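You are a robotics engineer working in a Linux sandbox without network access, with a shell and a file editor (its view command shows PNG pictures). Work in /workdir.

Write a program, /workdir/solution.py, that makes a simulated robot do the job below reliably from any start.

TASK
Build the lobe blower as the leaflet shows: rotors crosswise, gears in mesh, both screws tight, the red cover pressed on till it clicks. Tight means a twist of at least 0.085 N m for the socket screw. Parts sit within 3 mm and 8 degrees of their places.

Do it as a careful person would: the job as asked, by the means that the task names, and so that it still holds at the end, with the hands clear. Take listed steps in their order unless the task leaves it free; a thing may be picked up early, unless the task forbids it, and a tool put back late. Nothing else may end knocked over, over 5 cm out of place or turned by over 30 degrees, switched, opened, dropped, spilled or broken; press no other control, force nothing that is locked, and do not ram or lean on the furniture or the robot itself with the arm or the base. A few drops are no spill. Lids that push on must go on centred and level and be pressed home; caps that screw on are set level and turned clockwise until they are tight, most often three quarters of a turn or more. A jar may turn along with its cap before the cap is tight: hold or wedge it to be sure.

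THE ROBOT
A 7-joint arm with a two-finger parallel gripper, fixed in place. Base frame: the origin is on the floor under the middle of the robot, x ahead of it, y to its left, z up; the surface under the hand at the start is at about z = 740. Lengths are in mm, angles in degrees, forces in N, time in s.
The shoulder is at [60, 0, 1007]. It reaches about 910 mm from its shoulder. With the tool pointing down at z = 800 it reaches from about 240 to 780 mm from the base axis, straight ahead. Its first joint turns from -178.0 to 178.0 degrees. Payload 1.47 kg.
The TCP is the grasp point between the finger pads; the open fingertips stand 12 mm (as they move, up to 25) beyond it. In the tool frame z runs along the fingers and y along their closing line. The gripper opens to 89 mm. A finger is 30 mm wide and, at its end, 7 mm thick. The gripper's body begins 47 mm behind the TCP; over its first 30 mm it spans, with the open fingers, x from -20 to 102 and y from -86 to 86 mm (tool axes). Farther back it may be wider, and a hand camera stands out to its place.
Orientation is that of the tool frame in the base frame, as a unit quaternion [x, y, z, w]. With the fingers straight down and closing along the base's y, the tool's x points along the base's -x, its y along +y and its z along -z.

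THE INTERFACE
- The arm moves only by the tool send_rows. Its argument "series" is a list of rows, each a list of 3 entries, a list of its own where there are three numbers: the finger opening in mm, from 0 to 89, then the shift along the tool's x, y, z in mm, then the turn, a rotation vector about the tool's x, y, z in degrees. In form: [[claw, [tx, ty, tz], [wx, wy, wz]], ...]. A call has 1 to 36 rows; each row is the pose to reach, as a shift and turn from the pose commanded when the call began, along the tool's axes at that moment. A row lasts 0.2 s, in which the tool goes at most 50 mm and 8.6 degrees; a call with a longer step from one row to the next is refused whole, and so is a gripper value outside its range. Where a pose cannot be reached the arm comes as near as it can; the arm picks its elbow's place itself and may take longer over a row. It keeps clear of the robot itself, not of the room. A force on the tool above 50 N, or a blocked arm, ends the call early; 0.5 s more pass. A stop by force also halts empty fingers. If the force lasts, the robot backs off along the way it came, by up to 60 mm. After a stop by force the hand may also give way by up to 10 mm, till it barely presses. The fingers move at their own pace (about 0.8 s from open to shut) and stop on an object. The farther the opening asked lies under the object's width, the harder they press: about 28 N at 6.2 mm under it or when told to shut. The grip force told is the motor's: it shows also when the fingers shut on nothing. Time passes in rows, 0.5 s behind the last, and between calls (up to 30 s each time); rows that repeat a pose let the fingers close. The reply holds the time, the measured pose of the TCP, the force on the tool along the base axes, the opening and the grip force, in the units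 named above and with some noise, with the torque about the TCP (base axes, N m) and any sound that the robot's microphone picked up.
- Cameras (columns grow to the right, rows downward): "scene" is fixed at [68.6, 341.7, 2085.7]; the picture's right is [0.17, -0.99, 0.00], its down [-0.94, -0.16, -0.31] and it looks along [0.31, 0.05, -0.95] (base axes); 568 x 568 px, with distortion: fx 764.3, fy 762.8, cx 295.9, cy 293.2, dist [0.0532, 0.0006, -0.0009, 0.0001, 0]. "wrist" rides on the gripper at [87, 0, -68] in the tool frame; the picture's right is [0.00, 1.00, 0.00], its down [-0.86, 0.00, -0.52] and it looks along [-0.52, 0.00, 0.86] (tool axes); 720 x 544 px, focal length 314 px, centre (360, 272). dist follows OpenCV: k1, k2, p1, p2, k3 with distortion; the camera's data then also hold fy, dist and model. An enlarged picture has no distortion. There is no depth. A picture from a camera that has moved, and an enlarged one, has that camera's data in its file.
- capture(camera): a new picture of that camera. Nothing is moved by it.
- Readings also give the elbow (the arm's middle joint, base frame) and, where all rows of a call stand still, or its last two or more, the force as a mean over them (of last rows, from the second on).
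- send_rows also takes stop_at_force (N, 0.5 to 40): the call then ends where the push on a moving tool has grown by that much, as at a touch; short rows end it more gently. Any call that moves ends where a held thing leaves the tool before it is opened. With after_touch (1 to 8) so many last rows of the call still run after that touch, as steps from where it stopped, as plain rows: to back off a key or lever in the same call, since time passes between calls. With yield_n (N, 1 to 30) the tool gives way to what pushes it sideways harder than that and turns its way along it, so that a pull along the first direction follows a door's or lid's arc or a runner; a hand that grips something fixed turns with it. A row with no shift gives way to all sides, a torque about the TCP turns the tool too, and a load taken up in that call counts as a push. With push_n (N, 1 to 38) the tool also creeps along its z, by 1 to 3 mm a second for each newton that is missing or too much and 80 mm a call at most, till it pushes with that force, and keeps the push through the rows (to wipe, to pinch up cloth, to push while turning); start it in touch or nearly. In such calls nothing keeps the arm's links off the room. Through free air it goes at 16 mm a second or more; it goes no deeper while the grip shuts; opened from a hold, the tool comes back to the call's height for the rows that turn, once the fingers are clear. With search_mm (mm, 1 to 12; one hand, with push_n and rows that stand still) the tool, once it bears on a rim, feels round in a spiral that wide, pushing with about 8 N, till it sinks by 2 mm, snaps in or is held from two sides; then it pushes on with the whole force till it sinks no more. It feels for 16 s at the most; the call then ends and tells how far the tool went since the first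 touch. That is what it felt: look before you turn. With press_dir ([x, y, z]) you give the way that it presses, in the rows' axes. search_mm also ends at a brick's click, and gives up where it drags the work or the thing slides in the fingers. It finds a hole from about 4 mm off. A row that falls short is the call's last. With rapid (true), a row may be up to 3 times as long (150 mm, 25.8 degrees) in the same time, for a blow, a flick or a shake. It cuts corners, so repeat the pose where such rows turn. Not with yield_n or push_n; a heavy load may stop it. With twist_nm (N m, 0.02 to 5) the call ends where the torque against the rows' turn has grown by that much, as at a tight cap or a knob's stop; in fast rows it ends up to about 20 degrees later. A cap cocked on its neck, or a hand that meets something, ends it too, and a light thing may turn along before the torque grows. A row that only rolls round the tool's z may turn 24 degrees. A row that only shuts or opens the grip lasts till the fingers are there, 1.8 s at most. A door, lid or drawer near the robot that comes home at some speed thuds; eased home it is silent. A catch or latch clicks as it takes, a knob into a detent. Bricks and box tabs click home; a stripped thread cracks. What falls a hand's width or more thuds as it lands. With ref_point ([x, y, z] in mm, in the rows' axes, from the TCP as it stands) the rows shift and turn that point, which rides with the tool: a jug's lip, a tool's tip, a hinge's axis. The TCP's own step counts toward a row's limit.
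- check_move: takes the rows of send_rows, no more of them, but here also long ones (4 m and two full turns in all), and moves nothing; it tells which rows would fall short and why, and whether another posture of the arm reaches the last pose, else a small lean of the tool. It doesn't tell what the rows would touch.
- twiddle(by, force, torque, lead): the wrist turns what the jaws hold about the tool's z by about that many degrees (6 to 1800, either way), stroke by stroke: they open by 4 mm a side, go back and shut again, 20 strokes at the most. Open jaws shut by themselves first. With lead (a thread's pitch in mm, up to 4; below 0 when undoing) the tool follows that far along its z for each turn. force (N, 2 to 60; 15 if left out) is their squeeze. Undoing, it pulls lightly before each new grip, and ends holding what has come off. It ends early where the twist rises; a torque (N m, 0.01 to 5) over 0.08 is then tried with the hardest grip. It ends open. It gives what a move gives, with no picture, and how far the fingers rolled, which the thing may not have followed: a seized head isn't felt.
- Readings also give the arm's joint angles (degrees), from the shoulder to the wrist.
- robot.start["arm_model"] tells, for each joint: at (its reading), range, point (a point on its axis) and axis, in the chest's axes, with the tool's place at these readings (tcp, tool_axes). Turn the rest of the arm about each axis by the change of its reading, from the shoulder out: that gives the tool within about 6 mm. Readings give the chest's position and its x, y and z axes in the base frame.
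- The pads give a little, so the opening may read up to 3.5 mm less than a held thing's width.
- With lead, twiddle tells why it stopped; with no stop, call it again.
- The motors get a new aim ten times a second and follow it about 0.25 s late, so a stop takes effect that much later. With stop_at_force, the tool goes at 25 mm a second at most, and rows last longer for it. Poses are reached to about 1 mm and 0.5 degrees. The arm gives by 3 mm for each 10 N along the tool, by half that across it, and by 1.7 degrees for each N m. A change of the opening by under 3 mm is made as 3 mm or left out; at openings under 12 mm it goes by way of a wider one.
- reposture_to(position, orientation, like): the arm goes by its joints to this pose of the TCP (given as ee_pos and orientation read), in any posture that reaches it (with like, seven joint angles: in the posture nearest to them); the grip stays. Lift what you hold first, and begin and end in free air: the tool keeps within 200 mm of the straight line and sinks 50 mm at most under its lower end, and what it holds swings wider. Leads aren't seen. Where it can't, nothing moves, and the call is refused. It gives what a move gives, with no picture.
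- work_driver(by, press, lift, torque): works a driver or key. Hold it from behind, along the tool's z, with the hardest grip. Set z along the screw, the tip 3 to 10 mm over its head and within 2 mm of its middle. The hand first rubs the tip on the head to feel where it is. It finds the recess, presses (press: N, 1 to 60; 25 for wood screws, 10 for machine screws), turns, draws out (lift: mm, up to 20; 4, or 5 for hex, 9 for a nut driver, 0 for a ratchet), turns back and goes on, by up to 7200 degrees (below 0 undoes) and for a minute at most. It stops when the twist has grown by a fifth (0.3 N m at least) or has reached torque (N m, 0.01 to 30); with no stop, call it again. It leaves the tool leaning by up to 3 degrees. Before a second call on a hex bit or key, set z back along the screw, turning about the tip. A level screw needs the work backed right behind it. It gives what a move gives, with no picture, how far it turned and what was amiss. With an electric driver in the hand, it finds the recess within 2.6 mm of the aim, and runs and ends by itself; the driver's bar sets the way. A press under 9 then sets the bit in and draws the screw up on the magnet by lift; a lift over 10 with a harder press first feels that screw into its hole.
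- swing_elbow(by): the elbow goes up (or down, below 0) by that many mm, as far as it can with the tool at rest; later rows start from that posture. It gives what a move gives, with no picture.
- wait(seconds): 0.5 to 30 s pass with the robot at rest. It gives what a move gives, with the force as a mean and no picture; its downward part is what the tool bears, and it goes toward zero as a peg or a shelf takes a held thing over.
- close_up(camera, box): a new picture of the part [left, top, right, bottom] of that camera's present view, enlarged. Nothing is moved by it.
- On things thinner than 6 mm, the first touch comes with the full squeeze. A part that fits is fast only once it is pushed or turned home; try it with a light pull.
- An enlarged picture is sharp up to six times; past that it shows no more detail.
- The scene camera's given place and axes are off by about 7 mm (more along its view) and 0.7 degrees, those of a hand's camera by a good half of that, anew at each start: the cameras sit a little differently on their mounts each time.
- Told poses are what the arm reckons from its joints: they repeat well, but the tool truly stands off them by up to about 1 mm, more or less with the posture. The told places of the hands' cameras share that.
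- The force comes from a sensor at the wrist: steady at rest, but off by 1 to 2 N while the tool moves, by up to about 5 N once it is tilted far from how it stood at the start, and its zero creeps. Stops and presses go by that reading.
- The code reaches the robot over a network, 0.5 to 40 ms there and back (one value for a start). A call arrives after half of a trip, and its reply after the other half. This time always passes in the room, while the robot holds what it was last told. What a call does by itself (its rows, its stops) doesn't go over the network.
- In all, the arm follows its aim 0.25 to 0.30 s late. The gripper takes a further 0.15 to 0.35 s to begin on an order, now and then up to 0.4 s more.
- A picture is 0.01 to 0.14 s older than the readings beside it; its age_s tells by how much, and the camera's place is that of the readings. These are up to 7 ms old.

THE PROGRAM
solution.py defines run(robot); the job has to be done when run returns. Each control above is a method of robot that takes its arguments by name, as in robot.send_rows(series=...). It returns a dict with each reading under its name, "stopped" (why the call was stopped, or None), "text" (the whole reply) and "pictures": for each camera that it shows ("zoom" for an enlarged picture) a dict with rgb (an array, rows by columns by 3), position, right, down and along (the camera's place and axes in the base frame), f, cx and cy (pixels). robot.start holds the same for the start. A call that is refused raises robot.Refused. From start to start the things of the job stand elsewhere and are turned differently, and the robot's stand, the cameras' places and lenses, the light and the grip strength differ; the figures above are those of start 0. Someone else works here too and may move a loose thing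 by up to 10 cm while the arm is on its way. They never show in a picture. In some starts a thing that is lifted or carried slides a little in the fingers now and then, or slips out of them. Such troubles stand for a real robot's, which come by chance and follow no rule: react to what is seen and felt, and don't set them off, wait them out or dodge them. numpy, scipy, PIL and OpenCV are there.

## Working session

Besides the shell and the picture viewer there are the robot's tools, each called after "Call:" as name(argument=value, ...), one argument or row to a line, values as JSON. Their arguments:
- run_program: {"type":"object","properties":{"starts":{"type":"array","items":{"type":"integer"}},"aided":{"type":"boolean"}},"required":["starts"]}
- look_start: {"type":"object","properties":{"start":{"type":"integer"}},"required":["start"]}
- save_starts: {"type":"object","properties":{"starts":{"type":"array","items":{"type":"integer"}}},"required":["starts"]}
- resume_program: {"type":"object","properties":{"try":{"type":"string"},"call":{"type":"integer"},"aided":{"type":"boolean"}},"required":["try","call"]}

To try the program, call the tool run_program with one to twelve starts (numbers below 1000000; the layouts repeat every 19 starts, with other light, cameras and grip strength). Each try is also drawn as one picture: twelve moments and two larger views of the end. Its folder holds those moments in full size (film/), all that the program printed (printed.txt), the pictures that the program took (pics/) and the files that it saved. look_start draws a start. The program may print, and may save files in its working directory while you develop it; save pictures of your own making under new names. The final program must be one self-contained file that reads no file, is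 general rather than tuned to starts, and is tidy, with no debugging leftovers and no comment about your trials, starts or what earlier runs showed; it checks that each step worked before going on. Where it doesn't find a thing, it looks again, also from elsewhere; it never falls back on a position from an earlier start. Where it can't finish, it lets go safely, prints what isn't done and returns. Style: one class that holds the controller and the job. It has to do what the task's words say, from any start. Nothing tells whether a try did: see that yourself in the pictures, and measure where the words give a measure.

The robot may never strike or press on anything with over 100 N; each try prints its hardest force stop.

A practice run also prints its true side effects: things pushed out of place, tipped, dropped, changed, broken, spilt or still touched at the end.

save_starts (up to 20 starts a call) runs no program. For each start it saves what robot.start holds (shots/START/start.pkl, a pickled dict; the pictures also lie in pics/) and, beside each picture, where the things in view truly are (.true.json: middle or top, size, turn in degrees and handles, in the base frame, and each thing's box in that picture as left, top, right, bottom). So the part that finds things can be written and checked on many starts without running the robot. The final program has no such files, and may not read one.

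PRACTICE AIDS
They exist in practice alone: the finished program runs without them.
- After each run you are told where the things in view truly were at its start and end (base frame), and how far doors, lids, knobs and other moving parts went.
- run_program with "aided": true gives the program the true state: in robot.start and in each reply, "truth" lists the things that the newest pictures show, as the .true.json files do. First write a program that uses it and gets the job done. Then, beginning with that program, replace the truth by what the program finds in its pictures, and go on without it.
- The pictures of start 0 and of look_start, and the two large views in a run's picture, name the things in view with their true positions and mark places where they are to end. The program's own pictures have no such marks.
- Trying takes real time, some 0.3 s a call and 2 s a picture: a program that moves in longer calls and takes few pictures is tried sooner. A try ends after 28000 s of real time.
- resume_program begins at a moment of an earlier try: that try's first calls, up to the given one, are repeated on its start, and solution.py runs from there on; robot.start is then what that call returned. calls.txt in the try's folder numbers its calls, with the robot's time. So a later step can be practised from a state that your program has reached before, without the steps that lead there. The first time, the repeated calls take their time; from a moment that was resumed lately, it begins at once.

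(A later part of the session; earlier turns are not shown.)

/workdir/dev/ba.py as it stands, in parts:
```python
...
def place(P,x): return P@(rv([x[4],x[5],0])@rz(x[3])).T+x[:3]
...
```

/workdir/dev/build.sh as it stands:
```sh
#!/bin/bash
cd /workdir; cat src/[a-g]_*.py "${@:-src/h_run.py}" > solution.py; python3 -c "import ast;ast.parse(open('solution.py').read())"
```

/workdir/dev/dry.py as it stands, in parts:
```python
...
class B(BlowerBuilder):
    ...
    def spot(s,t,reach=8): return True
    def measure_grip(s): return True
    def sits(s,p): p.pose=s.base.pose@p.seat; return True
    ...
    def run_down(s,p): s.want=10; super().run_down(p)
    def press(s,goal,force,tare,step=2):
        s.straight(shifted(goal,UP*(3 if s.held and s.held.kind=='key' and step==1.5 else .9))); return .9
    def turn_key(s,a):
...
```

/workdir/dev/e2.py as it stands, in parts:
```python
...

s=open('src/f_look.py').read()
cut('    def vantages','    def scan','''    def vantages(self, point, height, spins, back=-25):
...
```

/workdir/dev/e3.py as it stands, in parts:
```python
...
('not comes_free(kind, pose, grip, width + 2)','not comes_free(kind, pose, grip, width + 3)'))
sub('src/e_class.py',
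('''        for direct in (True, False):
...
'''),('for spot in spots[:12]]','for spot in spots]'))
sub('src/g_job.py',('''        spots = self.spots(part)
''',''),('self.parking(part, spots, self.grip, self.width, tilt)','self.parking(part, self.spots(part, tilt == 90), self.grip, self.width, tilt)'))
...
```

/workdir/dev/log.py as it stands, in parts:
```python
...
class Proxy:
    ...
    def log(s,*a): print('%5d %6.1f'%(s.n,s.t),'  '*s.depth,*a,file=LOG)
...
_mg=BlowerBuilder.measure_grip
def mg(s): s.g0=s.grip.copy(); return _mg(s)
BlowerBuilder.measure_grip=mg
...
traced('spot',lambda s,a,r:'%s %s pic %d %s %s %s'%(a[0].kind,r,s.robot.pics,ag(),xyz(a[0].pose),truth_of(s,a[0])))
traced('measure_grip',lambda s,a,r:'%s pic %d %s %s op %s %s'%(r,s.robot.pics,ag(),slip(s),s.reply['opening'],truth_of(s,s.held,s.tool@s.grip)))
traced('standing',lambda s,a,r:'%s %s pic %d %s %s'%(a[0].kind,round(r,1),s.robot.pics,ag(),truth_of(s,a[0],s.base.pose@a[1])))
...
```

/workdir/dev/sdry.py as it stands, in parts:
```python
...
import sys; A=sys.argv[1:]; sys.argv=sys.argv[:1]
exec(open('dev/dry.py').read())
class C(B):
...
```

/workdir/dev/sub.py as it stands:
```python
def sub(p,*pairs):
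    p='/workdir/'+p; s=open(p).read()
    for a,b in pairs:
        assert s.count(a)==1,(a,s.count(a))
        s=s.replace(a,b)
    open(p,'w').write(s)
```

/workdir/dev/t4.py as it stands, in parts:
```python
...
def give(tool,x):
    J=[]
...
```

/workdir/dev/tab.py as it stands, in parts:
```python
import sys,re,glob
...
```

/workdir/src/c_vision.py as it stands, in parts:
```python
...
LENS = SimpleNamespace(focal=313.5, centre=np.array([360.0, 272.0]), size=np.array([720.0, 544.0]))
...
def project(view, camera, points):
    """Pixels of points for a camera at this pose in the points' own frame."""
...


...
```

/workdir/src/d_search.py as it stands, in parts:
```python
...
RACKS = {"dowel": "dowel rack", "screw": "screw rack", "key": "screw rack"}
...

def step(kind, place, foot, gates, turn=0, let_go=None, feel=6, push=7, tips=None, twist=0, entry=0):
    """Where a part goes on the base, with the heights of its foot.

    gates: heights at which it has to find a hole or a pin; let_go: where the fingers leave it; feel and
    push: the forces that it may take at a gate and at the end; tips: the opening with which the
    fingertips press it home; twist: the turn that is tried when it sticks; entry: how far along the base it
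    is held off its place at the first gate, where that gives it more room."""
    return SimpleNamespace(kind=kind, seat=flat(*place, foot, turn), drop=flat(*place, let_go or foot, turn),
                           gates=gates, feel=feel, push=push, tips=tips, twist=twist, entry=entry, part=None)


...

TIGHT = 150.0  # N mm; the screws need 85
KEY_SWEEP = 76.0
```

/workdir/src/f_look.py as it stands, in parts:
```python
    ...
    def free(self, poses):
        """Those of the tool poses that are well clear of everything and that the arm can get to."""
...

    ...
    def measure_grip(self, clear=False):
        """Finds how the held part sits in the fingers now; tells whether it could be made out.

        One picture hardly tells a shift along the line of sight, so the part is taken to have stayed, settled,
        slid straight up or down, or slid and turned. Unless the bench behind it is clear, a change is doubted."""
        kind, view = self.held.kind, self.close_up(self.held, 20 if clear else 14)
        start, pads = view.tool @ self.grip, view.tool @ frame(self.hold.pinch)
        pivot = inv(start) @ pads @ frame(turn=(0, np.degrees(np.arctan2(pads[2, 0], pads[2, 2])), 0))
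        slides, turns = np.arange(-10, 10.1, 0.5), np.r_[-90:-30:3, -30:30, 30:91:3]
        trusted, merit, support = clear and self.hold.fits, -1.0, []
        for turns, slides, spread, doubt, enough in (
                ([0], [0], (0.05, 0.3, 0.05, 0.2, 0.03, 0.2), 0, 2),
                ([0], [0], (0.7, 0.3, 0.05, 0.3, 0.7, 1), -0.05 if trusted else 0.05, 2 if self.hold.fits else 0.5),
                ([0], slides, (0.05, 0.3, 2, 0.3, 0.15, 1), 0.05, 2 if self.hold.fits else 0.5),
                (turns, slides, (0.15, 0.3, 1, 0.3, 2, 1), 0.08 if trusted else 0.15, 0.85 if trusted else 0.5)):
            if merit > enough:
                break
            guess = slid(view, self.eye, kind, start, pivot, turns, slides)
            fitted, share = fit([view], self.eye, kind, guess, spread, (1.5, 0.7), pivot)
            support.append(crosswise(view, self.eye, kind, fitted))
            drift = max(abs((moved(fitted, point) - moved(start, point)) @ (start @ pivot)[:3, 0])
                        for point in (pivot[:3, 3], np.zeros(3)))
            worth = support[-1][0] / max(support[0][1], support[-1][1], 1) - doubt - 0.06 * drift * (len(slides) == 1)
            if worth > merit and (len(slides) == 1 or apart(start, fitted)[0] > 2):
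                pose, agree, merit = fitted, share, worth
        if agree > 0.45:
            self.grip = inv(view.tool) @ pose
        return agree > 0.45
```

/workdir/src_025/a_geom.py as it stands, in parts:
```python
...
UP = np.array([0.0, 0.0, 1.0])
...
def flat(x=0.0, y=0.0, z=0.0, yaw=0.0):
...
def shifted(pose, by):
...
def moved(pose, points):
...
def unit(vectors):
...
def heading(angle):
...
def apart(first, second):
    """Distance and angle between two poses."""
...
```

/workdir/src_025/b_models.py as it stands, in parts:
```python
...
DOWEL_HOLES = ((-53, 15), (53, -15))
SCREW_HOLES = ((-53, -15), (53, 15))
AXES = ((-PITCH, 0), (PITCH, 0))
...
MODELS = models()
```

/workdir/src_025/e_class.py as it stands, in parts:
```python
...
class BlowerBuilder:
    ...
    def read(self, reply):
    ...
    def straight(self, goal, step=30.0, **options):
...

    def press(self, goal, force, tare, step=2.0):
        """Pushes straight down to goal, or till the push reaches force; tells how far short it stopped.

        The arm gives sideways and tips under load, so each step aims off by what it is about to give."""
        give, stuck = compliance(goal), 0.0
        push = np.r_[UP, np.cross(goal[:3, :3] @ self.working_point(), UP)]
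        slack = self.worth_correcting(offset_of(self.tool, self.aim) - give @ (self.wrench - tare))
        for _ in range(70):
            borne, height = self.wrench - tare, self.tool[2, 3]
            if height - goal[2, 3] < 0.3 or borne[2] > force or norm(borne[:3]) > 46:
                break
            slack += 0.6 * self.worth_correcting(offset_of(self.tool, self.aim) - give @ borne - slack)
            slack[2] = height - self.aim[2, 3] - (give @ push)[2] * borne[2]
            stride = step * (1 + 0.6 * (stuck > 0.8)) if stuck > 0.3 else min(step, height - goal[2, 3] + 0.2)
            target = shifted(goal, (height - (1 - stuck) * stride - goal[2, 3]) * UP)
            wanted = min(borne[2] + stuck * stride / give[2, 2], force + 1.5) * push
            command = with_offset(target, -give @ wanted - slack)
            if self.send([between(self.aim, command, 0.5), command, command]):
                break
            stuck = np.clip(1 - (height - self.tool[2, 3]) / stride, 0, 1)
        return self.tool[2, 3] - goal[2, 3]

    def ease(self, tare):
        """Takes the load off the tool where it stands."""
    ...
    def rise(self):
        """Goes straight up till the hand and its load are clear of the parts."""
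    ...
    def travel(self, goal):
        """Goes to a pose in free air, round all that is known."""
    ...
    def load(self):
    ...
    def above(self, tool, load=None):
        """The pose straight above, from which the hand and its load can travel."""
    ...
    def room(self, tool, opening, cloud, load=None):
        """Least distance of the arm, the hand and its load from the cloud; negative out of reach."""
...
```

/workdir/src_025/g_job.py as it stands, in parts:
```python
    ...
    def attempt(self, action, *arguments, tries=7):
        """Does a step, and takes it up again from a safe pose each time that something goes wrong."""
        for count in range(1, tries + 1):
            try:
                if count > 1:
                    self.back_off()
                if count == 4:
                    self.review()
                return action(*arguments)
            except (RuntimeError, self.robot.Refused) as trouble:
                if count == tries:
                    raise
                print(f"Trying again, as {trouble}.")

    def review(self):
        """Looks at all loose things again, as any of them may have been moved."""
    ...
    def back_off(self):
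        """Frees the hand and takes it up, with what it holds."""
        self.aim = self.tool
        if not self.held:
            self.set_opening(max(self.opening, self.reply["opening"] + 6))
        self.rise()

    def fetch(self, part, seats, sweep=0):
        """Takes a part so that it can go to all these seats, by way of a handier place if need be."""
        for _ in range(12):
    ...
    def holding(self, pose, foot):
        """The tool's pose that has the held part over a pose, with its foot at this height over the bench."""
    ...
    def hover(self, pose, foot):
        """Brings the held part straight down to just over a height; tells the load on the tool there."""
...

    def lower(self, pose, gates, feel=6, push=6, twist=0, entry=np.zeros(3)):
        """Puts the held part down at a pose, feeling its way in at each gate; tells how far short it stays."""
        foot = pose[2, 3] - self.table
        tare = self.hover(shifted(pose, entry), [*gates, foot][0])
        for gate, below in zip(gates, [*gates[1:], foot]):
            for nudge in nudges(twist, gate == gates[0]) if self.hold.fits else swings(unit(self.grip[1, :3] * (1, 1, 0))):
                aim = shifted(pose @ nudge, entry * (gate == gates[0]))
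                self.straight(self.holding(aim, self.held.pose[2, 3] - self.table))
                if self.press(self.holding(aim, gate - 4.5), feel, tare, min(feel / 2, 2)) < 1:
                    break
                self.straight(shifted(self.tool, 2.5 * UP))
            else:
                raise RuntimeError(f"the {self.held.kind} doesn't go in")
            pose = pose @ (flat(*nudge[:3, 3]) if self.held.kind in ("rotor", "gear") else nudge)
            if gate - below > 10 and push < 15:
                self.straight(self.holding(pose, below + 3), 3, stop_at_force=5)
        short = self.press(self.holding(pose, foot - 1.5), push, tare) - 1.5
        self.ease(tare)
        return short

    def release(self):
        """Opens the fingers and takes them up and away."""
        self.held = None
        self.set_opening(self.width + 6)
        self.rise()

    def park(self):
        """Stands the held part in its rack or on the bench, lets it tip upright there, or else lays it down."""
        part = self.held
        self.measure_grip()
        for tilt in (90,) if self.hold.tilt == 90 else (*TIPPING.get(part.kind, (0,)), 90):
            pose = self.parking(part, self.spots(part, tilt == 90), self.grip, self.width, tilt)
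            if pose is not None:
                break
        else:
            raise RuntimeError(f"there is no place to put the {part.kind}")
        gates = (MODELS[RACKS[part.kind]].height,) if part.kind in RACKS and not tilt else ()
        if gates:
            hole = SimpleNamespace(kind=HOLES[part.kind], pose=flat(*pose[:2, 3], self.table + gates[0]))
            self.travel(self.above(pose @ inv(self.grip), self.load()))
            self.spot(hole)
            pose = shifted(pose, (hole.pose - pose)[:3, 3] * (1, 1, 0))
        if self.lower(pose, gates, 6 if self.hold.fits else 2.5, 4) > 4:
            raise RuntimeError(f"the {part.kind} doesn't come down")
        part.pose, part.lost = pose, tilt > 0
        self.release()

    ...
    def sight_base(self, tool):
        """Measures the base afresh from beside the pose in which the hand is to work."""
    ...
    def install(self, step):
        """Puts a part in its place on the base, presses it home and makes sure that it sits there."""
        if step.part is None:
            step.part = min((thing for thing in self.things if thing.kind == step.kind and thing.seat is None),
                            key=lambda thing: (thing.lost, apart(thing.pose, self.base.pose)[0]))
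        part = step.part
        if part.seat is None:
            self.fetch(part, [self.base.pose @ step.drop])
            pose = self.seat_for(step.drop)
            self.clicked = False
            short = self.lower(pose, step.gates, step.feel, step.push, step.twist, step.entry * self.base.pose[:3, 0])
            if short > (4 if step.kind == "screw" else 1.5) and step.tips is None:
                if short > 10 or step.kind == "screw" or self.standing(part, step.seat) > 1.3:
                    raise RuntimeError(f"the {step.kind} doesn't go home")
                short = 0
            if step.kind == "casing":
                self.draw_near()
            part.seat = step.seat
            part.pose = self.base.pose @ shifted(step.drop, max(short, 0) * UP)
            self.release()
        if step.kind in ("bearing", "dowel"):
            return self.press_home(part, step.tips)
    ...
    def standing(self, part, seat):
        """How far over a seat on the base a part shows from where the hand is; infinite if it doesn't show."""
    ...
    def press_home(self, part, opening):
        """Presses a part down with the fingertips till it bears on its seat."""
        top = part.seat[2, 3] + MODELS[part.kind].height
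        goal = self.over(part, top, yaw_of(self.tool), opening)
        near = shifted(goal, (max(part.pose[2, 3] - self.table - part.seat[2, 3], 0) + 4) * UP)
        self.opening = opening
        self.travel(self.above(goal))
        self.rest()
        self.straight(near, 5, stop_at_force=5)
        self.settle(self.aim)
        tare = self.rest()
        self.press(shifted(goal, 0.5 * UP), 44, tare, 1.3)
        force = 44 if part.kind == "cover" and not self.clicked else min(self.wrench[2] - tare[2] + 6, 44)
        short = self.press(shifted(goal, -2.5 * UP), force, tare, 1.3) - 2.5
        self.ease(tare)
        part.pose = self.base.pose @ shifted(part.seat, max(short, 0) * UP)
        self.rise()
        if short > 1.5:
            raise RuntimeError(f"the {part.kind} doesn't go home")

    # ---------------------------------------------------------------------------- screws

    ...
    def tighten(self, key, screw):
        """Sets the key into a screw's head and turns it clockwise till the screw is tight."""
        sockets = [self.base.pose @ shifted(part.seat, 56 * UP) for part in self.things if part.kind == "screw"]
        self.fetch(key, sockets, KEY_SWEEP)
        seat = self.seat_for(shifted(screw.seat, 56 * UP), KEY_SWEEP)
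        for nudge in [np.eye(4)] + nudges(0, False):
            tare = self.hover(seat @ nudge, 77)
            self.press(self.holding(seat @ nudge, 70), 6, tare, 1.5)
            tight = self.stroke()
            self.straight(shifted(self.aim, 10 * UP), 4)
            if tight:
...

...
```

```bash
cd /workdir; cat > /tmp/p1.py <<'EOF'
exec(open('/workdir/dev/sub.py').read())
sub('src/f_look.py',
('''        slides, turns = np.arange(-10, 10.1, 0.5), np.r_[-90:-30:3, -30:30, 30:91:3]
        trusted, merit, support = clear and self.hold.fits, -1.0, []
        for turns, slides, spread, doubt, enough in (
                ([0], [0], (0.05, 0.3, 0.05, 0.2, 0.03, 0.2), 0, 2),
                ([0], [0], (0.7, 0.3, 0.05, 0.3, 0.7, 1), -0.05 if trusted else 0.05, 2 if self.hold.fits else 0.5),
                ([0], slides, (0.05, 0.3, 2, 0.3, 0.15, 1), 0.05, 2 if self.hold.fits else 0.5),
                (turns, slides, (0.15, 0.3, 1, 0.3, 2, 1), 0.08 if trusted else 0.15, 0.85 if trusted else 0.5)):
''','''        firm, trusted, merit, support = self.hold.fits, clear and self.hold.fits, -1.0, []
        slides, turns = np.arange(-10, 10.1, 0.5), np.r_[-30:31] if firm else np.r_[-90:-30:3, -30:30, 30:91:3]
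        for turns, slides, spread, doubt, enough in (
                ([0], [0], (0.05, 0.3, 0.05, 0.2, 0.03, 0.2), 0, 2),
                ([0], [0], (0.7, 0.3, 0.05, 0.3, 0.7, 1), -0.05 if trusted else 0.05, 2 if firm else 0.5),
                ([0], slides, (0.05, 0.3, 2, 0.3, 0.15, 1), 0.05, 2 if firm else 0.5),
                (turns, slides, (0.15, 0.3, 1, 0.3, 2, 1), 0.1 if trusted else 0.15, 0.85 if trusted else 0.5)):
'''),
('''        return agree > 0.45
''','''        return agree > 0.45

    def study_grip(self):
        """Takes the held part up to where bare bench shows behind it, and measures there how it is held."""
        cloud, top = self.cloud(), self.above(self.tool, self.load())
        shape = project(LENS, self.eye, moved(self.grip, MODELS[self.held.kind].points))

        def clutter(pose):
            behind = project(LENS, pose @ self.eye, cloud)
            return ((behind > shape.min(0) - 8) & (behind < shape.max(0) + 8)).all(1).sum() + apart(pose, top)[0] / 10

        poses = [top] + [shifted(top, way * heading(angle) + 15 * UP) for way in (45, 90, 140) for angle in range(0, 360, 45)]
        self.travel(next(self.free(sorted(poses, key=clutter)), top))
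        self.measure_grip(clear=True)
'''))
sub('src/e_class.py',
('''    def press(self, goal, force, tare, step=2.0):
        """Pushes straight down to goal, or till the push reaches force; tells how far short it stopped.

        The arm gives sideways and tips under load, so each step aims off by what it is about to give."""''',
'''    def press(self, goal, force, tare, step=2.0, moment=np.inf):
        """Pushes straight down to goal, or till the push reaches force; tells how far short it stopped.

        It also stops at a moment that would turn the held part between the fingers. The arm gives sideways
        and tips under load, so each step aims off by what it is about to give."""'''),
('''            if height - goal[2, 3] < 0.3 or borne[2] > force or norm(borne[:3]) > 46:
                break
''','''            turning = (borne[3:] - np.cross(goal[:3, :3] @ self.hold.pinch, borne[:3])) @ goal[:3, 1]
            if height - goal[2, 3] < 0.3 or borne[2] > force or norm(borne[:3]) > 46 or borne[2] > 2 and abs(turning) > moment:
                break
'''))
s=open('/workdir/src/d_search.py').read()
a=s.index('def step(kind'); b=s.index('TIGHT = 150')
s=s[:a]+'''def way_in(gates, feel=5, push=7, depth=6.5, twist=0, entry=0):
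    """How a part is felt into a place.

    gates: heights of its foot at which it has to find a hole or a pin; depth: how far it is pushed through
    each of them; feel and push: the forces that it may take at a gate and at the end; twist: the turn that is
    tried when it sticks; entry: how far along the base it is held off at the first gate, for more room."""
    return SimpleNamespace(gates=gates, feel=feel, push=push, depth=depth, twist=twist, entry=entry)


def step(kind, place, foot, way, turn=0, let_go=None, tips=None):
    """Where a part goes on the base and the way there.

    let_go: the height at which the fingers leave it; tips: the opening with which they then press it home."""
    return SimpleNamespace(kind=kind, seat=flat(*place, foot, turn), drop=flat(*place, let_go or foot, turn),
                           way=way, tips=tips, part=None, doubts=0)


def plan():
    """The leaflet's steps: those before the screws, the screws, and those after them."""
    crosswise = list(zip(AXES, (0, 90)))
    return (
        [step("bearing", axis, 10, way_in([27], 13, 15, 4.5), let_go=21.5, tips=0) for axis in AXES]
        + [step("dowel", hole, 10, way_in([26.8], 8, 22, 4.5), tips=0) for hole in DOWEL_HOLES]
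        + [step("casing", (0, 0), 25, way_in([82], push=9, twist=0.5))]
        + [step("rotor", axis, 13, way_in([51, 25], 3.5, twist=3, entry=1.5), turn) for axis, turn in crosswise]
        + [step("head plate", (0, 0), 62, way_in([104, 84], push=9, twist=0.5))],
        [step("screw", hole, 17, way_in([72], 3), let_go=22.5) for hole in SCREW_HOLES],
        [step("bearing", axis, 72, way_in([104, 86], 6, 12, 4.5), let_go=77, tips=13) for axis in AXES]
        + [step("gear", axis, 87, way_in([104, 96], twist=6), turn) for axis, turn in crosswise]
        + [step("cover", (0, 0), 72, way_in([104, 81], 6, 15, 4.5, twist=2), tips=0)])


def nudges(twist, across):
    """Rounds of shifts and turns to try, the likeliest first, when a part doesn't find its way in.

    across is the line on which the fingers close; a part's place is least certain at right angles to it."""
    def ring(radius, *angles):
        return [flat(*moved(flat(yaw=90 + angle), radius * across)) for angle in angles]

    def turns(share):
        return [flat(yaw=side * share * twist) for side in (1, -1) if twist]

    return [ring(0, 0) + ring(1.1, 0, 180) + turns(1), ring(0, 0) + ring(1.1, 60, 240, 120, 300) + turns(2),
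            ring(2.2, 0, 180, 72, 252, 108), ring(2.2, 288, 36, 216, 144, 324)]


def swings(across):
    """Like a round of nudges, for a pin that may have swung about the line on which the fingers close."""
    ways = [(1.2 * along + 0.6 * side, side) for along in range(-6, 7) for side in (0, 1, -1)]
    return [flat(*along * np.cross(UP, across) + side * across)
            for along, side in sorted(ways, key=lambda way: np.hypot(way[0], 5 * way[1]))]


'''+s[b:]
open('/workdir/src/d_search.py','w').write(s)
s=open('/workdir/src/g_job.py').read()
a=s.index('    def lower(self'); b=s.index('    def release(self')
s=s[:a]+'''    def lower(self, pose, way):
        """Puts the held part down at a pose, feeling its way in at each gate; tells how far short it stays."""
        foot, entry = pose[2, 3] - self.table, way.entry * self.base.pose[:3, 0]
        tare = self.hover(shifted(pose, entry), [*way.gates, foot][0])
        for index, (gate, below) in enumerate(zip(way.gates, [*way.gates[1:], foot])):
            nudge, tare = self.feel_through(shifted(pose, entry * (index == 0)), gate, way, tare)
            pose = pose @ (flat(*nudge[:3, 3]) if self.held.kind in ("rotor", "gear") else nudge)
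            if gate - below > 12 and way.push < 15:
                self.straight(self.holding(pose, below + 3), 3, stop_at_force=5)
        short = self.press(self.holding(pose, foot - 1.5), way.push, tare) - 1.5
        self.ease(tare)
        return short

    def feel_through(self, pose, gate, way, tare):
        """Tries the held part at and round a pose till it passes a gate; tells the nudge that did it and the free load.

        While the part is still free of everything, the grip on it is measured afresh after each round."""
        across, outside = unit(self.grip[1, :3] * (1, 1, 0)), gate == way.gates[0]
        rounds = nudges(way.twist, across)[:4 if outside else 2] if self.hold.fits else [swings(across)]
        for index, tries in enumerate(rounds):
            if index and outside:
                self.rise()
                self.study_grip()
                tare = self.hover(pose, gate)
            for nudge in tries:
                self.straight(self.holding(pose @ nudge, self.held.pose[2, 3] - self.table))
                if self.press(self.holding(pose @ nudge, gate - way.depth), way.feel, tare, way.feel / 4, 170) < 1:
                    return nudge, tare
                self.straight(shifted(self.tool, 2.5 * UP))
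        raise RuntimeError(f"the {self.held.kind} doesn't go in")

'''+s[b:]
open('/workdir/src/g_job.py','w').write(s)
sub('src/g_job.py',
('''                    self.back_off()
                if count == 4:
                    self.review()
''','''                    self.back_off()
                if count == 4:
                    self.review()
                if count > 1 and self.held:
                    self.study_grip()
'''),
('''        self.rise()
        self.measure_grip()

''','''        self.rise()
        self.study_grip()

'''),
('''        part = self.held
        self.measure_grip()
''','''        part = self.held
        self.study_grip()
'''),
('''        gates = (MODELS[RACKS[part.kind]].height,) if part.kind in RACKS and not tilt else ()
''','''        gates = [MODELS[RACKS[part.kind]].height] if part.kind in RACKS and not tilt else []
'''),
('''        if self.lower(pose, gates, 6 if self.hold.fits else 2.5, 4) > 4:''','''        if self.lower(pose, way_in(gates, 3 if self.hold.fits else 2.5, 4)) > 4:'''),
('''        part = step.part
        if part.seat is None:
''','''        part = step.part
        step.doubts = 0 if part.seat is None else step.doubts + 1
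        if step.doubts > 1:
            self.sight_base(self.tool)
            part.seat, part.lost = None, not np.isfinite(self.standing(part, step.seat))
        if part.seat is None:
'''),
('''            short = self.lower(pose, step.gates, step.feel, step.push, step.twist, step.entry * self.base.pose[:3, 0])
            if short > (4 if step.kind == "screw" else 1.5) and step.tips is None:
                if short > 10 or step.kind == "screw" or self.standing(part, step.seat) > 1.3:
''','''            short = self.lower(pose, step.way)
            if step.kind == "screw" and not -1.2 < short < 4:
                raise RuntimeError("the screw doesn't meet its thread")
            if short > 1.5 and step.kind != "screw" and step.tips is None:
                if short > 10 or self.standing(part, step.seat) > 1.3:
'''),
('''        if short > 1.5:
            raise RuntimeError(f"the {part.kind} doesn't go home")

    # ---''','''        if not -2.1 < short < 1.5:
            raise RuntimeError(f"the {part.kind} doesn't bear on its seat")

    # ---'''),
('''        for nudge in [np.eye(4)] + nudges(0, False):
''','''        for nudge in sum(nudges(0, heading(90))[:2], []):
'''),
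)
sub('dev/log.py',("def mg(s): s.g0=s.grip.copy(); return _mg(s)","def mg(s,*a,**k): s.g0=s.grip.copy(); s.clr=k.get('clear',False); return _mg(s,*a,**k)"),
("'%s pic %d %s %s op %s %s'%(r,s.robot.pics","'%s pic %d %s %s op %s %s'%('CLR'*s.clr+str(r)[0],s.robot.pics"))
sub('dev/dry.py',("def measure_grip(s): return True","def measure_grip(s,clear=False): return True"),("def press(s,goal,force,tare,step=2):","def press(s,goal,force,tare,step=2,moment=0):"),
("s.straight(shifted(goal,UP*(3 if s.held and s.held.kind=='key' and step==1.5 else .9))); return .9","s.straight(shifted(goal,UP*(3 if s.held and s.held.kind=='key' and step==1.5 else .9))); return .9"))
EOF
python3 /tmp/p1.py && grep -n "measure_grip\|def press\|\.lower(" dev/sdry.py dev/rdry.py | head; grep -n "def measure_grip" -A34 src/f_look.py | head -50
```

```text
211:    def measure_grip(self, clear=False):
212-        """Finds how the held part sits in the fingers now; tells whether it could be made out.
213-
214-        One picture hardly tells a shift along the line of sight, so the part is taken to have stayed, settled,
215-        slid straight up or down, or slid and turned. Unless the bench behind it is clear, a change is doubted."""
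216-        kind, view = self.held.kind, self.close_up(self.held, 20 if clear else 14)
217-        start, pads = view.tool @ self.grip, view.tool @ frame(self.hold.pinch)
218-        pivot = inv(start) @ pads @ frame(turn=(0, np.degrees(np.arctan2(pads[2, 0], pads[2, 2])), 0))
219-        firm, trusted, merit, support = self.hold.fits, clear and self.hold.fits, -1.0, []
220-        slides, turns = np.arange(-10, 10.1, 0.5), np.r_[-30:31] if firm else np.r_[-90:-30:3, -30:30, 30:91:3]
221-        for turns, slides, spread, doubt, enough in (
222-                ([0], [0], (0.05, 0.3, 0.05, 0.2, 0.03, 0.2), 0, 2),
223-                ([0], [0], (0.7, 0.3, 0.05, 0.3, 0.7, 1), -0.05 if trusted else 0.05, 2 if firm else 0.5),
224-                ([0], slides, (0.05, 0.3, 2, 0.3, 0.15, 1), 0.05, 2 if firm else 0.5),
225-                (turns, slides, (0.15, 0.3, 1, 0.3, 2, 1), 0.1 if trusted else 0.15, 0.85 if trusted else 0.5)):
226-            if merit > enough:
227-                break
228-            guess = slid(view, self.eye, kind, start, pivot, turns, slides)
229-            fitted, share = fit([view], self.eye, kind, guess, spread, (1.5, 0.7), pivot)
230-            support.append(crosswise(view, self.eye, kind, fitted))
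231-            drift = max(abs((moved(fitted, point) - moved(start, point)) @ (start @ pivot)[:3, 0])
232-                        for point in (pivot[:3, 3], np.zeros(3)))
233-            worth = support[-1][0] / max(support[0][1], support[-1][1], 1) - doubt - 0.06 * drift * (len(slides) == 1)
234-            if worth > merit and (len(slides) == 1 or apart(start, fitted)[0] > 2):
235-                pose, agree, merit = fitted, share, worth
236-        if agree > 0.45:
237-            self.grip = inv(view.tool) @ pose
238-        return agree > 0.45
239-
240-    def study_grip(self):
241-        """Takes the held part up to where bare bench shows behind it, and measures there how it is held."""
242-        cloud, top = self.cloud(), self.above(self.tool, self.load())
243-        shape = project(LENS, self.eye, moved(self.grip, MODELS[self.held.kind].points))
244-
245-        def clutter(pose):
```

```bash
cd /workdir; cat > /tmp/p1.py <<'EOF'
exec(open('/workdir/dev/sub.py').read())
sub('src/g_job.py',
('''way.feel, tare, way.feel / 4, 170) < 1:''','''way.feel, tare, min(way.feel / 4, 2), 170) < 1:'''),
('''        step.doubts = 0 if part.seat is None else step.doubts + 1
''','''        step.doubts += part.seat is not None
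'''),
('''            part.seat, part.lost = None, not np.isfinite(self.standing(part, step.seat))
''','''            part.seat, part.lost, step.doubts = None, not np.isfinite(self.standing(part, step.seat)), 0
'''),
('''        self.ease(tare)
        part.pose = self.base.pose @ shifted(part.seat, max(short, 0) * UP)
''','''        missing = short < -2 and self.wrench[2] - tare[2] < 3
        self.ease(tare)
        part.pose = self.base.pose @ shifted(part.seat, max(short, 0) * UP)
'''),
('''        if not -2.1 < short < 1.5:''','''        if missing or short > 1.5:'''))
EOF
python3 /tmp/p1.py; R=$(cd runs; ls -d 025_* 022_start{0,1,2,3}); (python3 dev/g3.py screw,key,dowel,gear,cover $R > /tmp/a.txt 2>&1 &  python3 dev/g3.py "rotor,casing,bearing,head plate" $R > /tmp/b.txt 2>&1; wait); cat /tmp/a.txt /tmp/b.txt | cut -c1-190
```

```text
22_2 screw 70  [0.73, 0.67, 0.7] before [ 3.  -0.1  4.2] -0.1 new [ 3.1 -0.1  4.2] -0.1 d [-0.  -0.1  0. ] -0.0
25_32 screw 73  [0.66, 0.69, 0.66] before [ 0.4 -0.1 -0.6] 2.0 new [ 0.7 -0.2 -0.7] 1.8 d [-0.4  0.1  0. ] 0.0
25_32 screw 75  [0.64, 0.68, 0.64] before [ 1.5  3.4 -0.2] 7.8 new [ 1.6  3.3 -0.1] 7.7 d [-0.2  0.1 -0. ] 0.0
25_32 screw 77  [0.56, 0.6, 0.59] before [ 4.6 11.6  4.1] 28.7 new [ 4.7 11.6  4.1] 28.5 d [ 0.1 -0.   0. ] 0.0
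25_34 key 88 1st [0.5, 0.85, 0.65, 0.85] before [ 0. -0.  0.] 0 new [ 0. -0.  0.] 0 d [-2.   1.9 -0.1] -1.2
25_34 key 92  [0.6, 0.69, 0.6] before [ 0. -0.  0.] 0 new [ 0. -0.  0.] 0 d [ 0.9 -1.2  0. ] 0.0
25_34 gear 114  [0.78, 0.75, 0.75] before [ 0.7 -1.5 -0.4] 0.8 new [ 0.6 -1.5 -0.4] 0.7 d [ 0.1 -0.  -0. ] -0.0
screw slide 1st:1/11 t2:0/11 t-2:1/11 t5:2/11 t-5:2/11 t12:2/11 t-12:2/11 t4s:0/11 slide:2/13
key slide 1st:0/3 t2:0/3 t-2:0/3 t5:0/3 t-5:0/3 t12:0/3 t-12:0/3 t4s:0/3 slide:0/12
dowel slide 1st:1/16 t2:2/16 t-2:0/16 t5:6/16 t-5:8/16 t12:6/16 t-12:8/16 t4s:7/16 slide:0/16
gear slide 1st:0/6 t2:2/6 t-2:4/6 t5:6/6 t-5:6/6 t12:1/6 t-12:1/6 t4s:2/6 slide:0/6
cover slide 1st:0/3 t2:0/3 t-2:0/3 t5:1/3 t-5:1/3 t12:1/3 t-12:1/3 t4s:1/3 slide:0/3
22_0 rotor 58  [0.65, 0.53, 0.51] before [-0.7  0.8  8. ] 9.6 new [-0.8  0.8  8. ] 9.5 d [ 0.1 -0.1 -0. ] 0.0
22_0 rotor 60  [0.59, 0.55, 0.55] before [-0.8 -0.2  9.2] 9.8 new [-1.1  0.1  9.2] 9.7 d [ 0.4 -0.4  0. ] 0.0
22_0 rotor 62  [0.51, 0.54, 0.58] before [-0.8  0.4  8.7] 7.5 new [-1.3  0.9  8.7] 7.4 d [ 0.7 -0.8 -0. ] 0.0
22_0 rotor 64  [0.46, 0.54, 0.65, 0.65] before [-2.2  0.3  9.3] 6.7 new [-2.1  0.3  9.2] 6.5 d [0.3 0.1 0. ] 0.4
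22_0 rotor 66  [0.58, 0.56, 0.52] before [-2.1 -0.7  8.9] 3.6 new [-2.1 -0.6  8.9] 3.4 d [ 0.3 -0.2  0. ] -0.0
22_2 rotor 45  [0.46, 0.47, 0.6] before [-0.2  1.7  6.1] 13.7 new [-0.2  1.6 -0.4] 13.4 d [-0.4  0.2  6.5] 0.1
25_32 rotor 42  [0.36, 0.34, 0.65] before [ 0.7  0.5 -5.1] 0.7 new [0.8 0.5 0.6] 0.9 d [-0.2 -0.  -5.6] -0.2
25_34 rotor 52  [0.55, 0.56, 0.43] before [ 1.4 -1.2  0.7] 4.7 new [ 1.3 -1.3  0.7] 4.7 d [0.2 0.2 0. ] 0.0
25_34 rotor 54  [0.54, 0.51, 0.5] before [ 1.3 -1.   1. ] 4.8 new [ 1.3 -1.   0.9] 4.7 d [0.1 0.1 0.1] 0.0
25_34 rotor 55  [0.53, 0.74, 0.44] before [ 1.3 -1.1  1.2] 3.5 new [ 1.3 -1.1  1.2] 3.3 d [0.1 0.1 0. ] 0.0
rotor slide 1st:0/16 t2:0/16 t-2:0/16 t5:0/16 t-5:0/16 t12:0/16 t-12:0/16 t4s:2/16 slide:9/27
casing slide 1st:0/8 t2:0/8 t-2:0/8 t5:1/8 t-5:0/8 t12:1/8 t-12:0/8 t4s:1/8 slide:0/9
bearing slide 1st:0/23 t2:0/23 t-2:0/23 t5:23/23 t-5:23/23 t12:5/23 t-12:0/23 t4s:5/23 slide:0/23
head plate slide 1st:0/6 t2:0/6 t-2:0/6 t5:0/6 t-5:0/6 t12:5/6 t-12:5/6 t4s:0/6 slide:0/6
```

```bash
cd /workdir; R=$(cd runs; ls -d 025_* 022_start{0,1,2,3}); V=1 python3 dev/g3.py "head plate" $R 2>&1 | cut -c1-150; dev/build.sh dev/log.py; python3 dev/dry.py 0 13 2>&1 | tail -5
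```

```text
   SIM 022_start2 head plate 58 t12 [0.1, 0.2, 0.23, 0.67] [1.6 0.2 0.3] 12.0
   SIM 022_start2 head plate 58 t-12 [0.38, 0.37, 0.66, 0.67] [-1.6 -0.2  0.1] 12.0
   SIM 022_start3 head plate 65 t12 [0.09, 0.18, 0.2, 0.63] [-0.4  1.7  0.2] 12.0
   SIM 022_start3 head plate 65 t-12 [0.3, 0.44, 0.68, 0.63] [ 0.2 -1.7  8.1] 11.8
   SIM 025_start31 head plate 54 t12 [0.1, 0.2, 0.18, 0.79] [-1.5  0.6  0.1] 12.0
   SIM 025_start31 head plate 54 t-12 [0.12, 0.26, 0.4, 0.8] [ 1.5 -0.6  0.2] 12.0
   SIM 025_start33 head plate 50 t12 [0.05, 0.26, 0.2, 0.72] [ 1.7 -0.5  0.1] 12.0
   SIM 025_start33 head plate 50 t-12 [0.29, 0.4, 0.18, 0.72] [-1.6  0.5  0.2] 12.0
   SIM 025_start34 head plate 73 t12 [0.08, 0.21, 0.12, 0.65] [1.8 0.7 0.1] 12.0
   SIM 025_start34 head plate 73 t-12 [0.17, 0.39, 0.66, 0.66] [-1.7 -0.6  8.2] 11.9
head plate slide 1st:0/6 t2:0/6 t-2:0/6 t5:0/6 t-5:0/6 t12:5/6 t-12:5/6 t4s:0/6 slide:0/6
L 0 The blower is built.
    bea7 bea21! park bea dow dow cas21 rot rot hea scr scr7 key21 park bea bea35! park bea gea gea cov sim 999 cpu 17 bad 0
L 13 The blower is built.
    bea bea dow dow cas slide42 rot rot hea scr7 scr14 key35 park bea bea gea gea cov21 sim 940 cpu 16 bad 0
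```

```bash
cd /workdir; python3 - <<'EOF'
exec(open('/workdir/dev/sub.py').read())
sub('src/f_look.py',("apart(start, fitted)[0] > 2):","np.dot(apart(start, fitted), (1, 0.4)) > 2):"))
EOF
R=$(cd runs; ls -d 025_* 022_start{0,1,2,3}); (python3 dev/g3.py gear,cover,casing $R > /tmp/a.txt 2>&1 &  python3 dev/g3.py "bearing,head plate" $R > /tmp/b.txt 2>&1; wait); cat /tmp/a.txt /tmp/b.txt | cut -c1-190; dev/build.sh dev/log.py
```

```text
25_34 gear 114  [0.78, 0.75, 0.75] before [ 0.7 -1.5 -0.4] 0.8 new [ 0.6 -1.5 -0.4] 0.7 d [ 0.1 -0.  -0. ] -0.0
gear slide 1st:0/6 t2:2/6 t-2:4/6 t5:6/6 t-5:5/6 t12:1/6 t-12:1/6 t4s:2/6 slide:0/6
cover slide 1st:0/3 t2:0/3 t-2:0/3 t5:1/3 t-5:1/3 t12:1/3 t-12:1/3 t4s:1/3 slide:0/3
casing slide 1st:0/8 t2:0/8 t-2:0/8 t5:1/8 t-5:0/8 t12:1/8 t-12:0/8 t4s:1/8 slide:0/9
bearing slide 1st:0/23 t2:0/23 t-2:0/23 t5:22/23 t-5:23/23 t12:5/23 t-12:0/23 t4s:5/23 slide:0/23
head plate slide 1st:0/6 t2:0/6 t-2:0/6 t5:0/6 t-5:0/6 t12:0/6 t-12:2/6 t4s:0/6 slide:0/6
```

Call:
run_program(
  starts=[32,34,35,36],
  aided=true,
)

```text
start 32: the program ran to its end; ended at 3002 s after 2060 calls; force stops 0; side effects: lb key on the floor; picture: runs/027_start32/film.png
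truly, at the start (base frame, mm): blower base plate middle [653.0, 334.0, 752.0], turned -36.0 degrees; rotor casing middle [303.0, 354.0, 758.0], turned -76.0 degrees; head plate middle [434.0, 192.0, 749.0], turned -20.0 degrees; sealed bearing middle [509.0, 382.0, 747.0], turned -129.0 degrees; sealed bearing middle [247.0, 550.0, 747.0], turned 154.0 degrees; dowel pin middle [410.0, 537.0, 781.0], turned -45.0 degrees; lobe rotor middle [163.0, 590.0, 785.0], turned 97.0 degrees; timing gear middle [583.0, 162.0, 748.0], turned -116.0 degrees; sealed bearing middle [369.0, 417.0, 747.0], turned 170.0 degrees; sealed bearing middle [222.0, 458.0, 747.0], turned -43.0 degrees; dowel pin middle [438.0, 509.0, 781.0], turned -45.0 degrees; lobe rotor middle [336.0, 514.0, 785.0], turned -17.0 degrees; timing gear middle [591.0, 76.0, 748.0], turned -12.0 degrees; socket screw middle [739.0, 223.0, 775.0], turned -45.0 degrees; socket screw middle [767.0, 194.0, 775.0], turned -45.0 degrees; gear cover middle [833.0, 11.0, 759.0], turned -7.0 degrees
truly, at the end (base frame, mm): blower base plate middle [627.0, 321.0, 752.0], turned -36.0 degrees; rotor casing middle [626.0, 321.0, 783.0], turned 144.0 degrees; head plate middle [627.0, 322.0, 811.0], turned -36.0 degrees; sealed bearing middle [247.0, 550.0, 747.0], turned 154.0 degrees; lobe rotor middle [640.0, 312.0, 798.0], turned 55.0 degrees; timing gear middle [583.0, 162.0, 748.0], turned -116.0 degrees; sealed bearing middle [222.0, 458.0, 747.0], turned -43.0 degrees; lobe rotor middle [614.0, 331.0, 798.0], turned -36.0 degrees; timing gear middle [585.0, 75.0, 748.0], turned -13.0 degrees; socket screw middle [575.0, 340.0, 787.0], turned 37.0 degrees; socket screw middle [678.0, 302.0, 787.0], turned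 9.0 degrees; gear cover middle [833.0, 11.0, 759.0], turned -7.0 degrees
CRASH

start 34: the program ran to its end; ended at 1769 s after 1293 calls; force stops 0; side effects: none; picture: runs/027_start34/film.png
truly, at the start (base frame, mm): blower base plate middle [456.0, -102.0, 752.0], turned 67.0 degrees; rotor casing middle [287.0, -115.0, 758.0], turned 113.0 degrees; head plate middle [428.0, -270.0, 749.0], turned -159.0 degrees; sealed bearing middle [340.0, 43.0, 747.0], turned 179.0 degrees; sealed bearing middle [470.0, 285.0, 747.0], turned 75.0 degrees; dowel pin middle [520.0, 90.0, 781.0], turned -90.0 degrees; lobe rotor middle [345.0, 243.0, 785.0], turned -153.0 degrees; timing gear middle [332.0, -473.0, 748.0], turned 115.0 degrees; sealed bearing middle [284.0, 56.0, 747.0], turned -3.0 degrees; sealed bearing middle [560.0, 369.0, 747.0], turned 79.0 degrees; dowel pin middle [520.0, 50.0, 781.0], turned -90.0 degrees; lobe rotor middle [597.0, -121.0, 785.0], turned -38.0 degrees; timing gear middle [302.0, -242.0, 748.0], turned 68.0 degrees; socket screw middle [530.0, -365.0, 775.0], turned -90.0 degrees; socket screw middle [530.0, -405.0, 775.0], turned -90.0 degrees; gear cover middle [413.0, -465.0, 759.0], turned 3.0 degrees
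truly, at the end (base frame, mm): blower base plate middle [455.0, -102.0, 752.0], turned 67.0 degrees; rotor casing middle [455.0, -102.0, 783.0], turned -113.0 degrees; head plate middle [456.0, -101.0, 811.0], turned -114.0 degrees; dowel pin middle [490.0, -59.0, 786.0], turned -113.0 degrees; dowel pin middle [421.0, -144.0, 786.0], turned -158.0 degrees; socket screw middle [463.0, -47.0, 787.0], turned -172.0 degrees; gear cover middle [456.0, -101.0, 831.0], turned -114.0 degrees; leaflet middle [762.0, -214.0, 873.0], turned -83.0 degrees; hex key middle [530.0, -470.0, 802.0], turned 0.0 degrees
The blower is built.

start 35: the program ran to its end; ended at 1777 s after 1356 calls; force stops 1, the hardest at 50 N; side effects: none; picture: runs/027_start35/film.png
truly, at the start (base frame, mm): blower base plate middle [461.0, 0.0, 752.0], turned 73.0 degrees; rotor casing middle [380.0, 224.0, 758.0], turned -97.0 degrees; head plate middle [509.0, -230.0, 749.0], turned 22.0 degrees; sealed bearing middle [536.0, 381.0, 747.0], turned 42.0 degrees; sealed bearing middle [494.0, 295.0, 747.0], turned 102.0 degrees; dowel pin middle [620.0, 190.0, 781.0], turned -90.0 degrees; lobe rotor middle [380.0, 421.0, 785.0], turned 22.0 degrees; timing gear middle [480.0, -427.0, 748.0], turned 89.0 degrees; sealed bearing middle [438.0, 360.0, 747.0], turned 73.0 degrees; sealed bearing middle [732.0, 328.0, 747.0], turned -106.0 degrees; dowel pin middle [620.0, 150.0, 781.0], turned -90.0 degrees; lobe rotor middle [495.0, 155.0, 785.0], turned -42.0 degrees; timing gear middle [455.0, -516.0, 748.0], turned 127.0 degrees; socket screw middle [630.0, -265.0, 775.0], turned -90.0 degrees; socket screw middle [630.0, -305.0, 775.0], turned -90.0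 degrees; gear cover middle [385.0, -509.0, 759.0], turned 94.0 degrees
truly, at the end (base frame, mm): blower base plate middle [461.0, 0.0, 752.0], turned 73.0 degrees; rotor casing middle [461.0, 0.0, 783.0], turned -107.0 degrees; head plate middle [461.0, 0.0, 811.0], turned 73.0 degrees; dowel pin middle [491.0, 47.0, 786.0], turned -137.0 degrees; socket screw middle [462.0, 55.0, 787.0], turned -133.0 degrees; gear cover middle [461.0, 0.0, 831.0], turned -107.0 degrees; leaflet middle [818.0, -42.0, 873.0], turned -98.0 degrees; hex key middle [632.0, -370.0, 802.0], turned -1.0 degrees
The blower is built.

start 36: the program ran to its end; ended at 1820 s after 1338 calls; force stops 0; side effects: none; picture: runs/027_start36/film.png
truly, at the start (base frame, mm): blower base plate middle [549.0, 286.0, 752.0], turned -56.0 degrees; rotor casing middle [268.0, 292.0, 758.0], turned 82.0 degrees; head plate middle [529.0, 20.0, 749.0], turned 161.0 degrees; sealed bearing middle [421.0, 184.0, 747.0], turned -13.0 degrees; sealed bearing middle [372.0, 610.0, 747.0], turned -114.0 degrees; dowel pin middle [410.0, 467.0, 781.0], turned -45.0 degrees; lobe rotor middle [125.0, 609.0, 785.0], turned 59.0 degrees; timing gear middle [698.0, 39.0, 748.0], turned 107.0 degrees; sealed bearing middle [421.0, 554.0, 747.0], turned -13.0 degrees; sealed bearing middle [366.0, 421.0, 747.0], turned 82.0 degrees; dowel pin middle [438.0, 438.0, 781.0], turned -45.0 degrees; lobe rotor middle [484.0, 574.0, 785.0], turned -134.0 degrees; timing gear middle [749.0, -1.0, 748.0], turned 68.0 degrees; socket screw middle [739.0, 152.0, 775.0], turned -45.0 degrees; socket screw middle [767.0, 124.0, 775.0], turned -45.0 degrees; gear cover middle [693.0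, 223.0, 759.0], turned -109.0 degrees
truly, at the end (base frame, mm): blower base plate middle [549.0, 286.0, 752.0], turned -56.0 degrees; rotor casing middle [548.0, 286.0, 783.0], turned -56.0 degrees; head plate middle [548.0, 285.0, 811.0], turned 124.0 degrees; dowel pin middle [531.0, 338.0, 787.0], turned -56.0 degrees; dowel pin middle [565.0, 233.0, 786.0], turned -116.0 degrees; socket screw middle [591.0, 250.0, 787.0], turned -6.0 degrees; socket screw middle [507.0, 322.0, 787.0], turned 6.0 degrees; gear cover middle [548.0, 285.0, 831.0], turned -56.0 degrees; leaflet middle [738.0, 487.0, 873.0], turned -42.0 degrees; hex key middle [815.0, 79.0, 802.0], turned 44.0 degrees
The blower is built.
```

```bash
cd /workdir; python3 dev/tab.py 027; for s in 32 34 35 36; do echo == $s; grep "PRINT\|limit at" runs/027_start$s/log.txt | cut -c1-130; done
```

```text
start32 bea0 bea2 bea2 dow0 dow3 dow2 cas2 rot3 rot5 hea10 scr2 scr2 TIG0 TIG0 TIG0 TIG0 TIG0 TIG0
start34 bea2 bea2 dow2 dow2 cas2 rot3 rot3 hea3 scr2 scr2 TIG1 TIG1 PUT2 bea3 bea3 gea0 gea3 gea3 cov4
start35 bea2 bea2 dow2 dow2 cas2 rot3 rot3 hea3 scr2 scr2 TIG1 TIG2 PUT3 bea3 bea3 gea3 gea3 cov9
start36 bea2 bea2 dow2 dow2 cas2 rot3 rot5 hea3 scr2 scr4 TIG3 TIG1 PUT2 bea3 bea3 gea3 gea3 cov3
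== 32
   53  105.9  PRINT Trying again, as the fingers missed the bearing.
  248  361.5  PRINT Trying again, as the dowel slipped out of the fingers.
 1378 1809.4  PRINT Trying again, as the key couldn't be taken.
 1427 1864.3  PRINT Trying again, as the key slipped out of the fingers.
 1505 2009.9  PRINT Trying again, as the key slipped out of the fingers.
 1923 2617.8  PRINT Trying again, as the key slipped out of the fingers.
 1992 2783.4  PRINT Trying again, as the key is nowhere to be seen.
 2060 3001.9  PRINT CRASH n travel
== 34
 1056 1444.0  PRINT Trying again, as the fingers missed the gear.
 1289 1764.8  PRINT The blower is built.
== 35
 1032 1382.4      STOP send_rows stopped in row 3: the force on the tool passed its limit at 50 N (the readings are from after the
 1352 1772.6  PRINT The blower is built.
== 36
 1334 1815.2  PRINT The blower is built.
```

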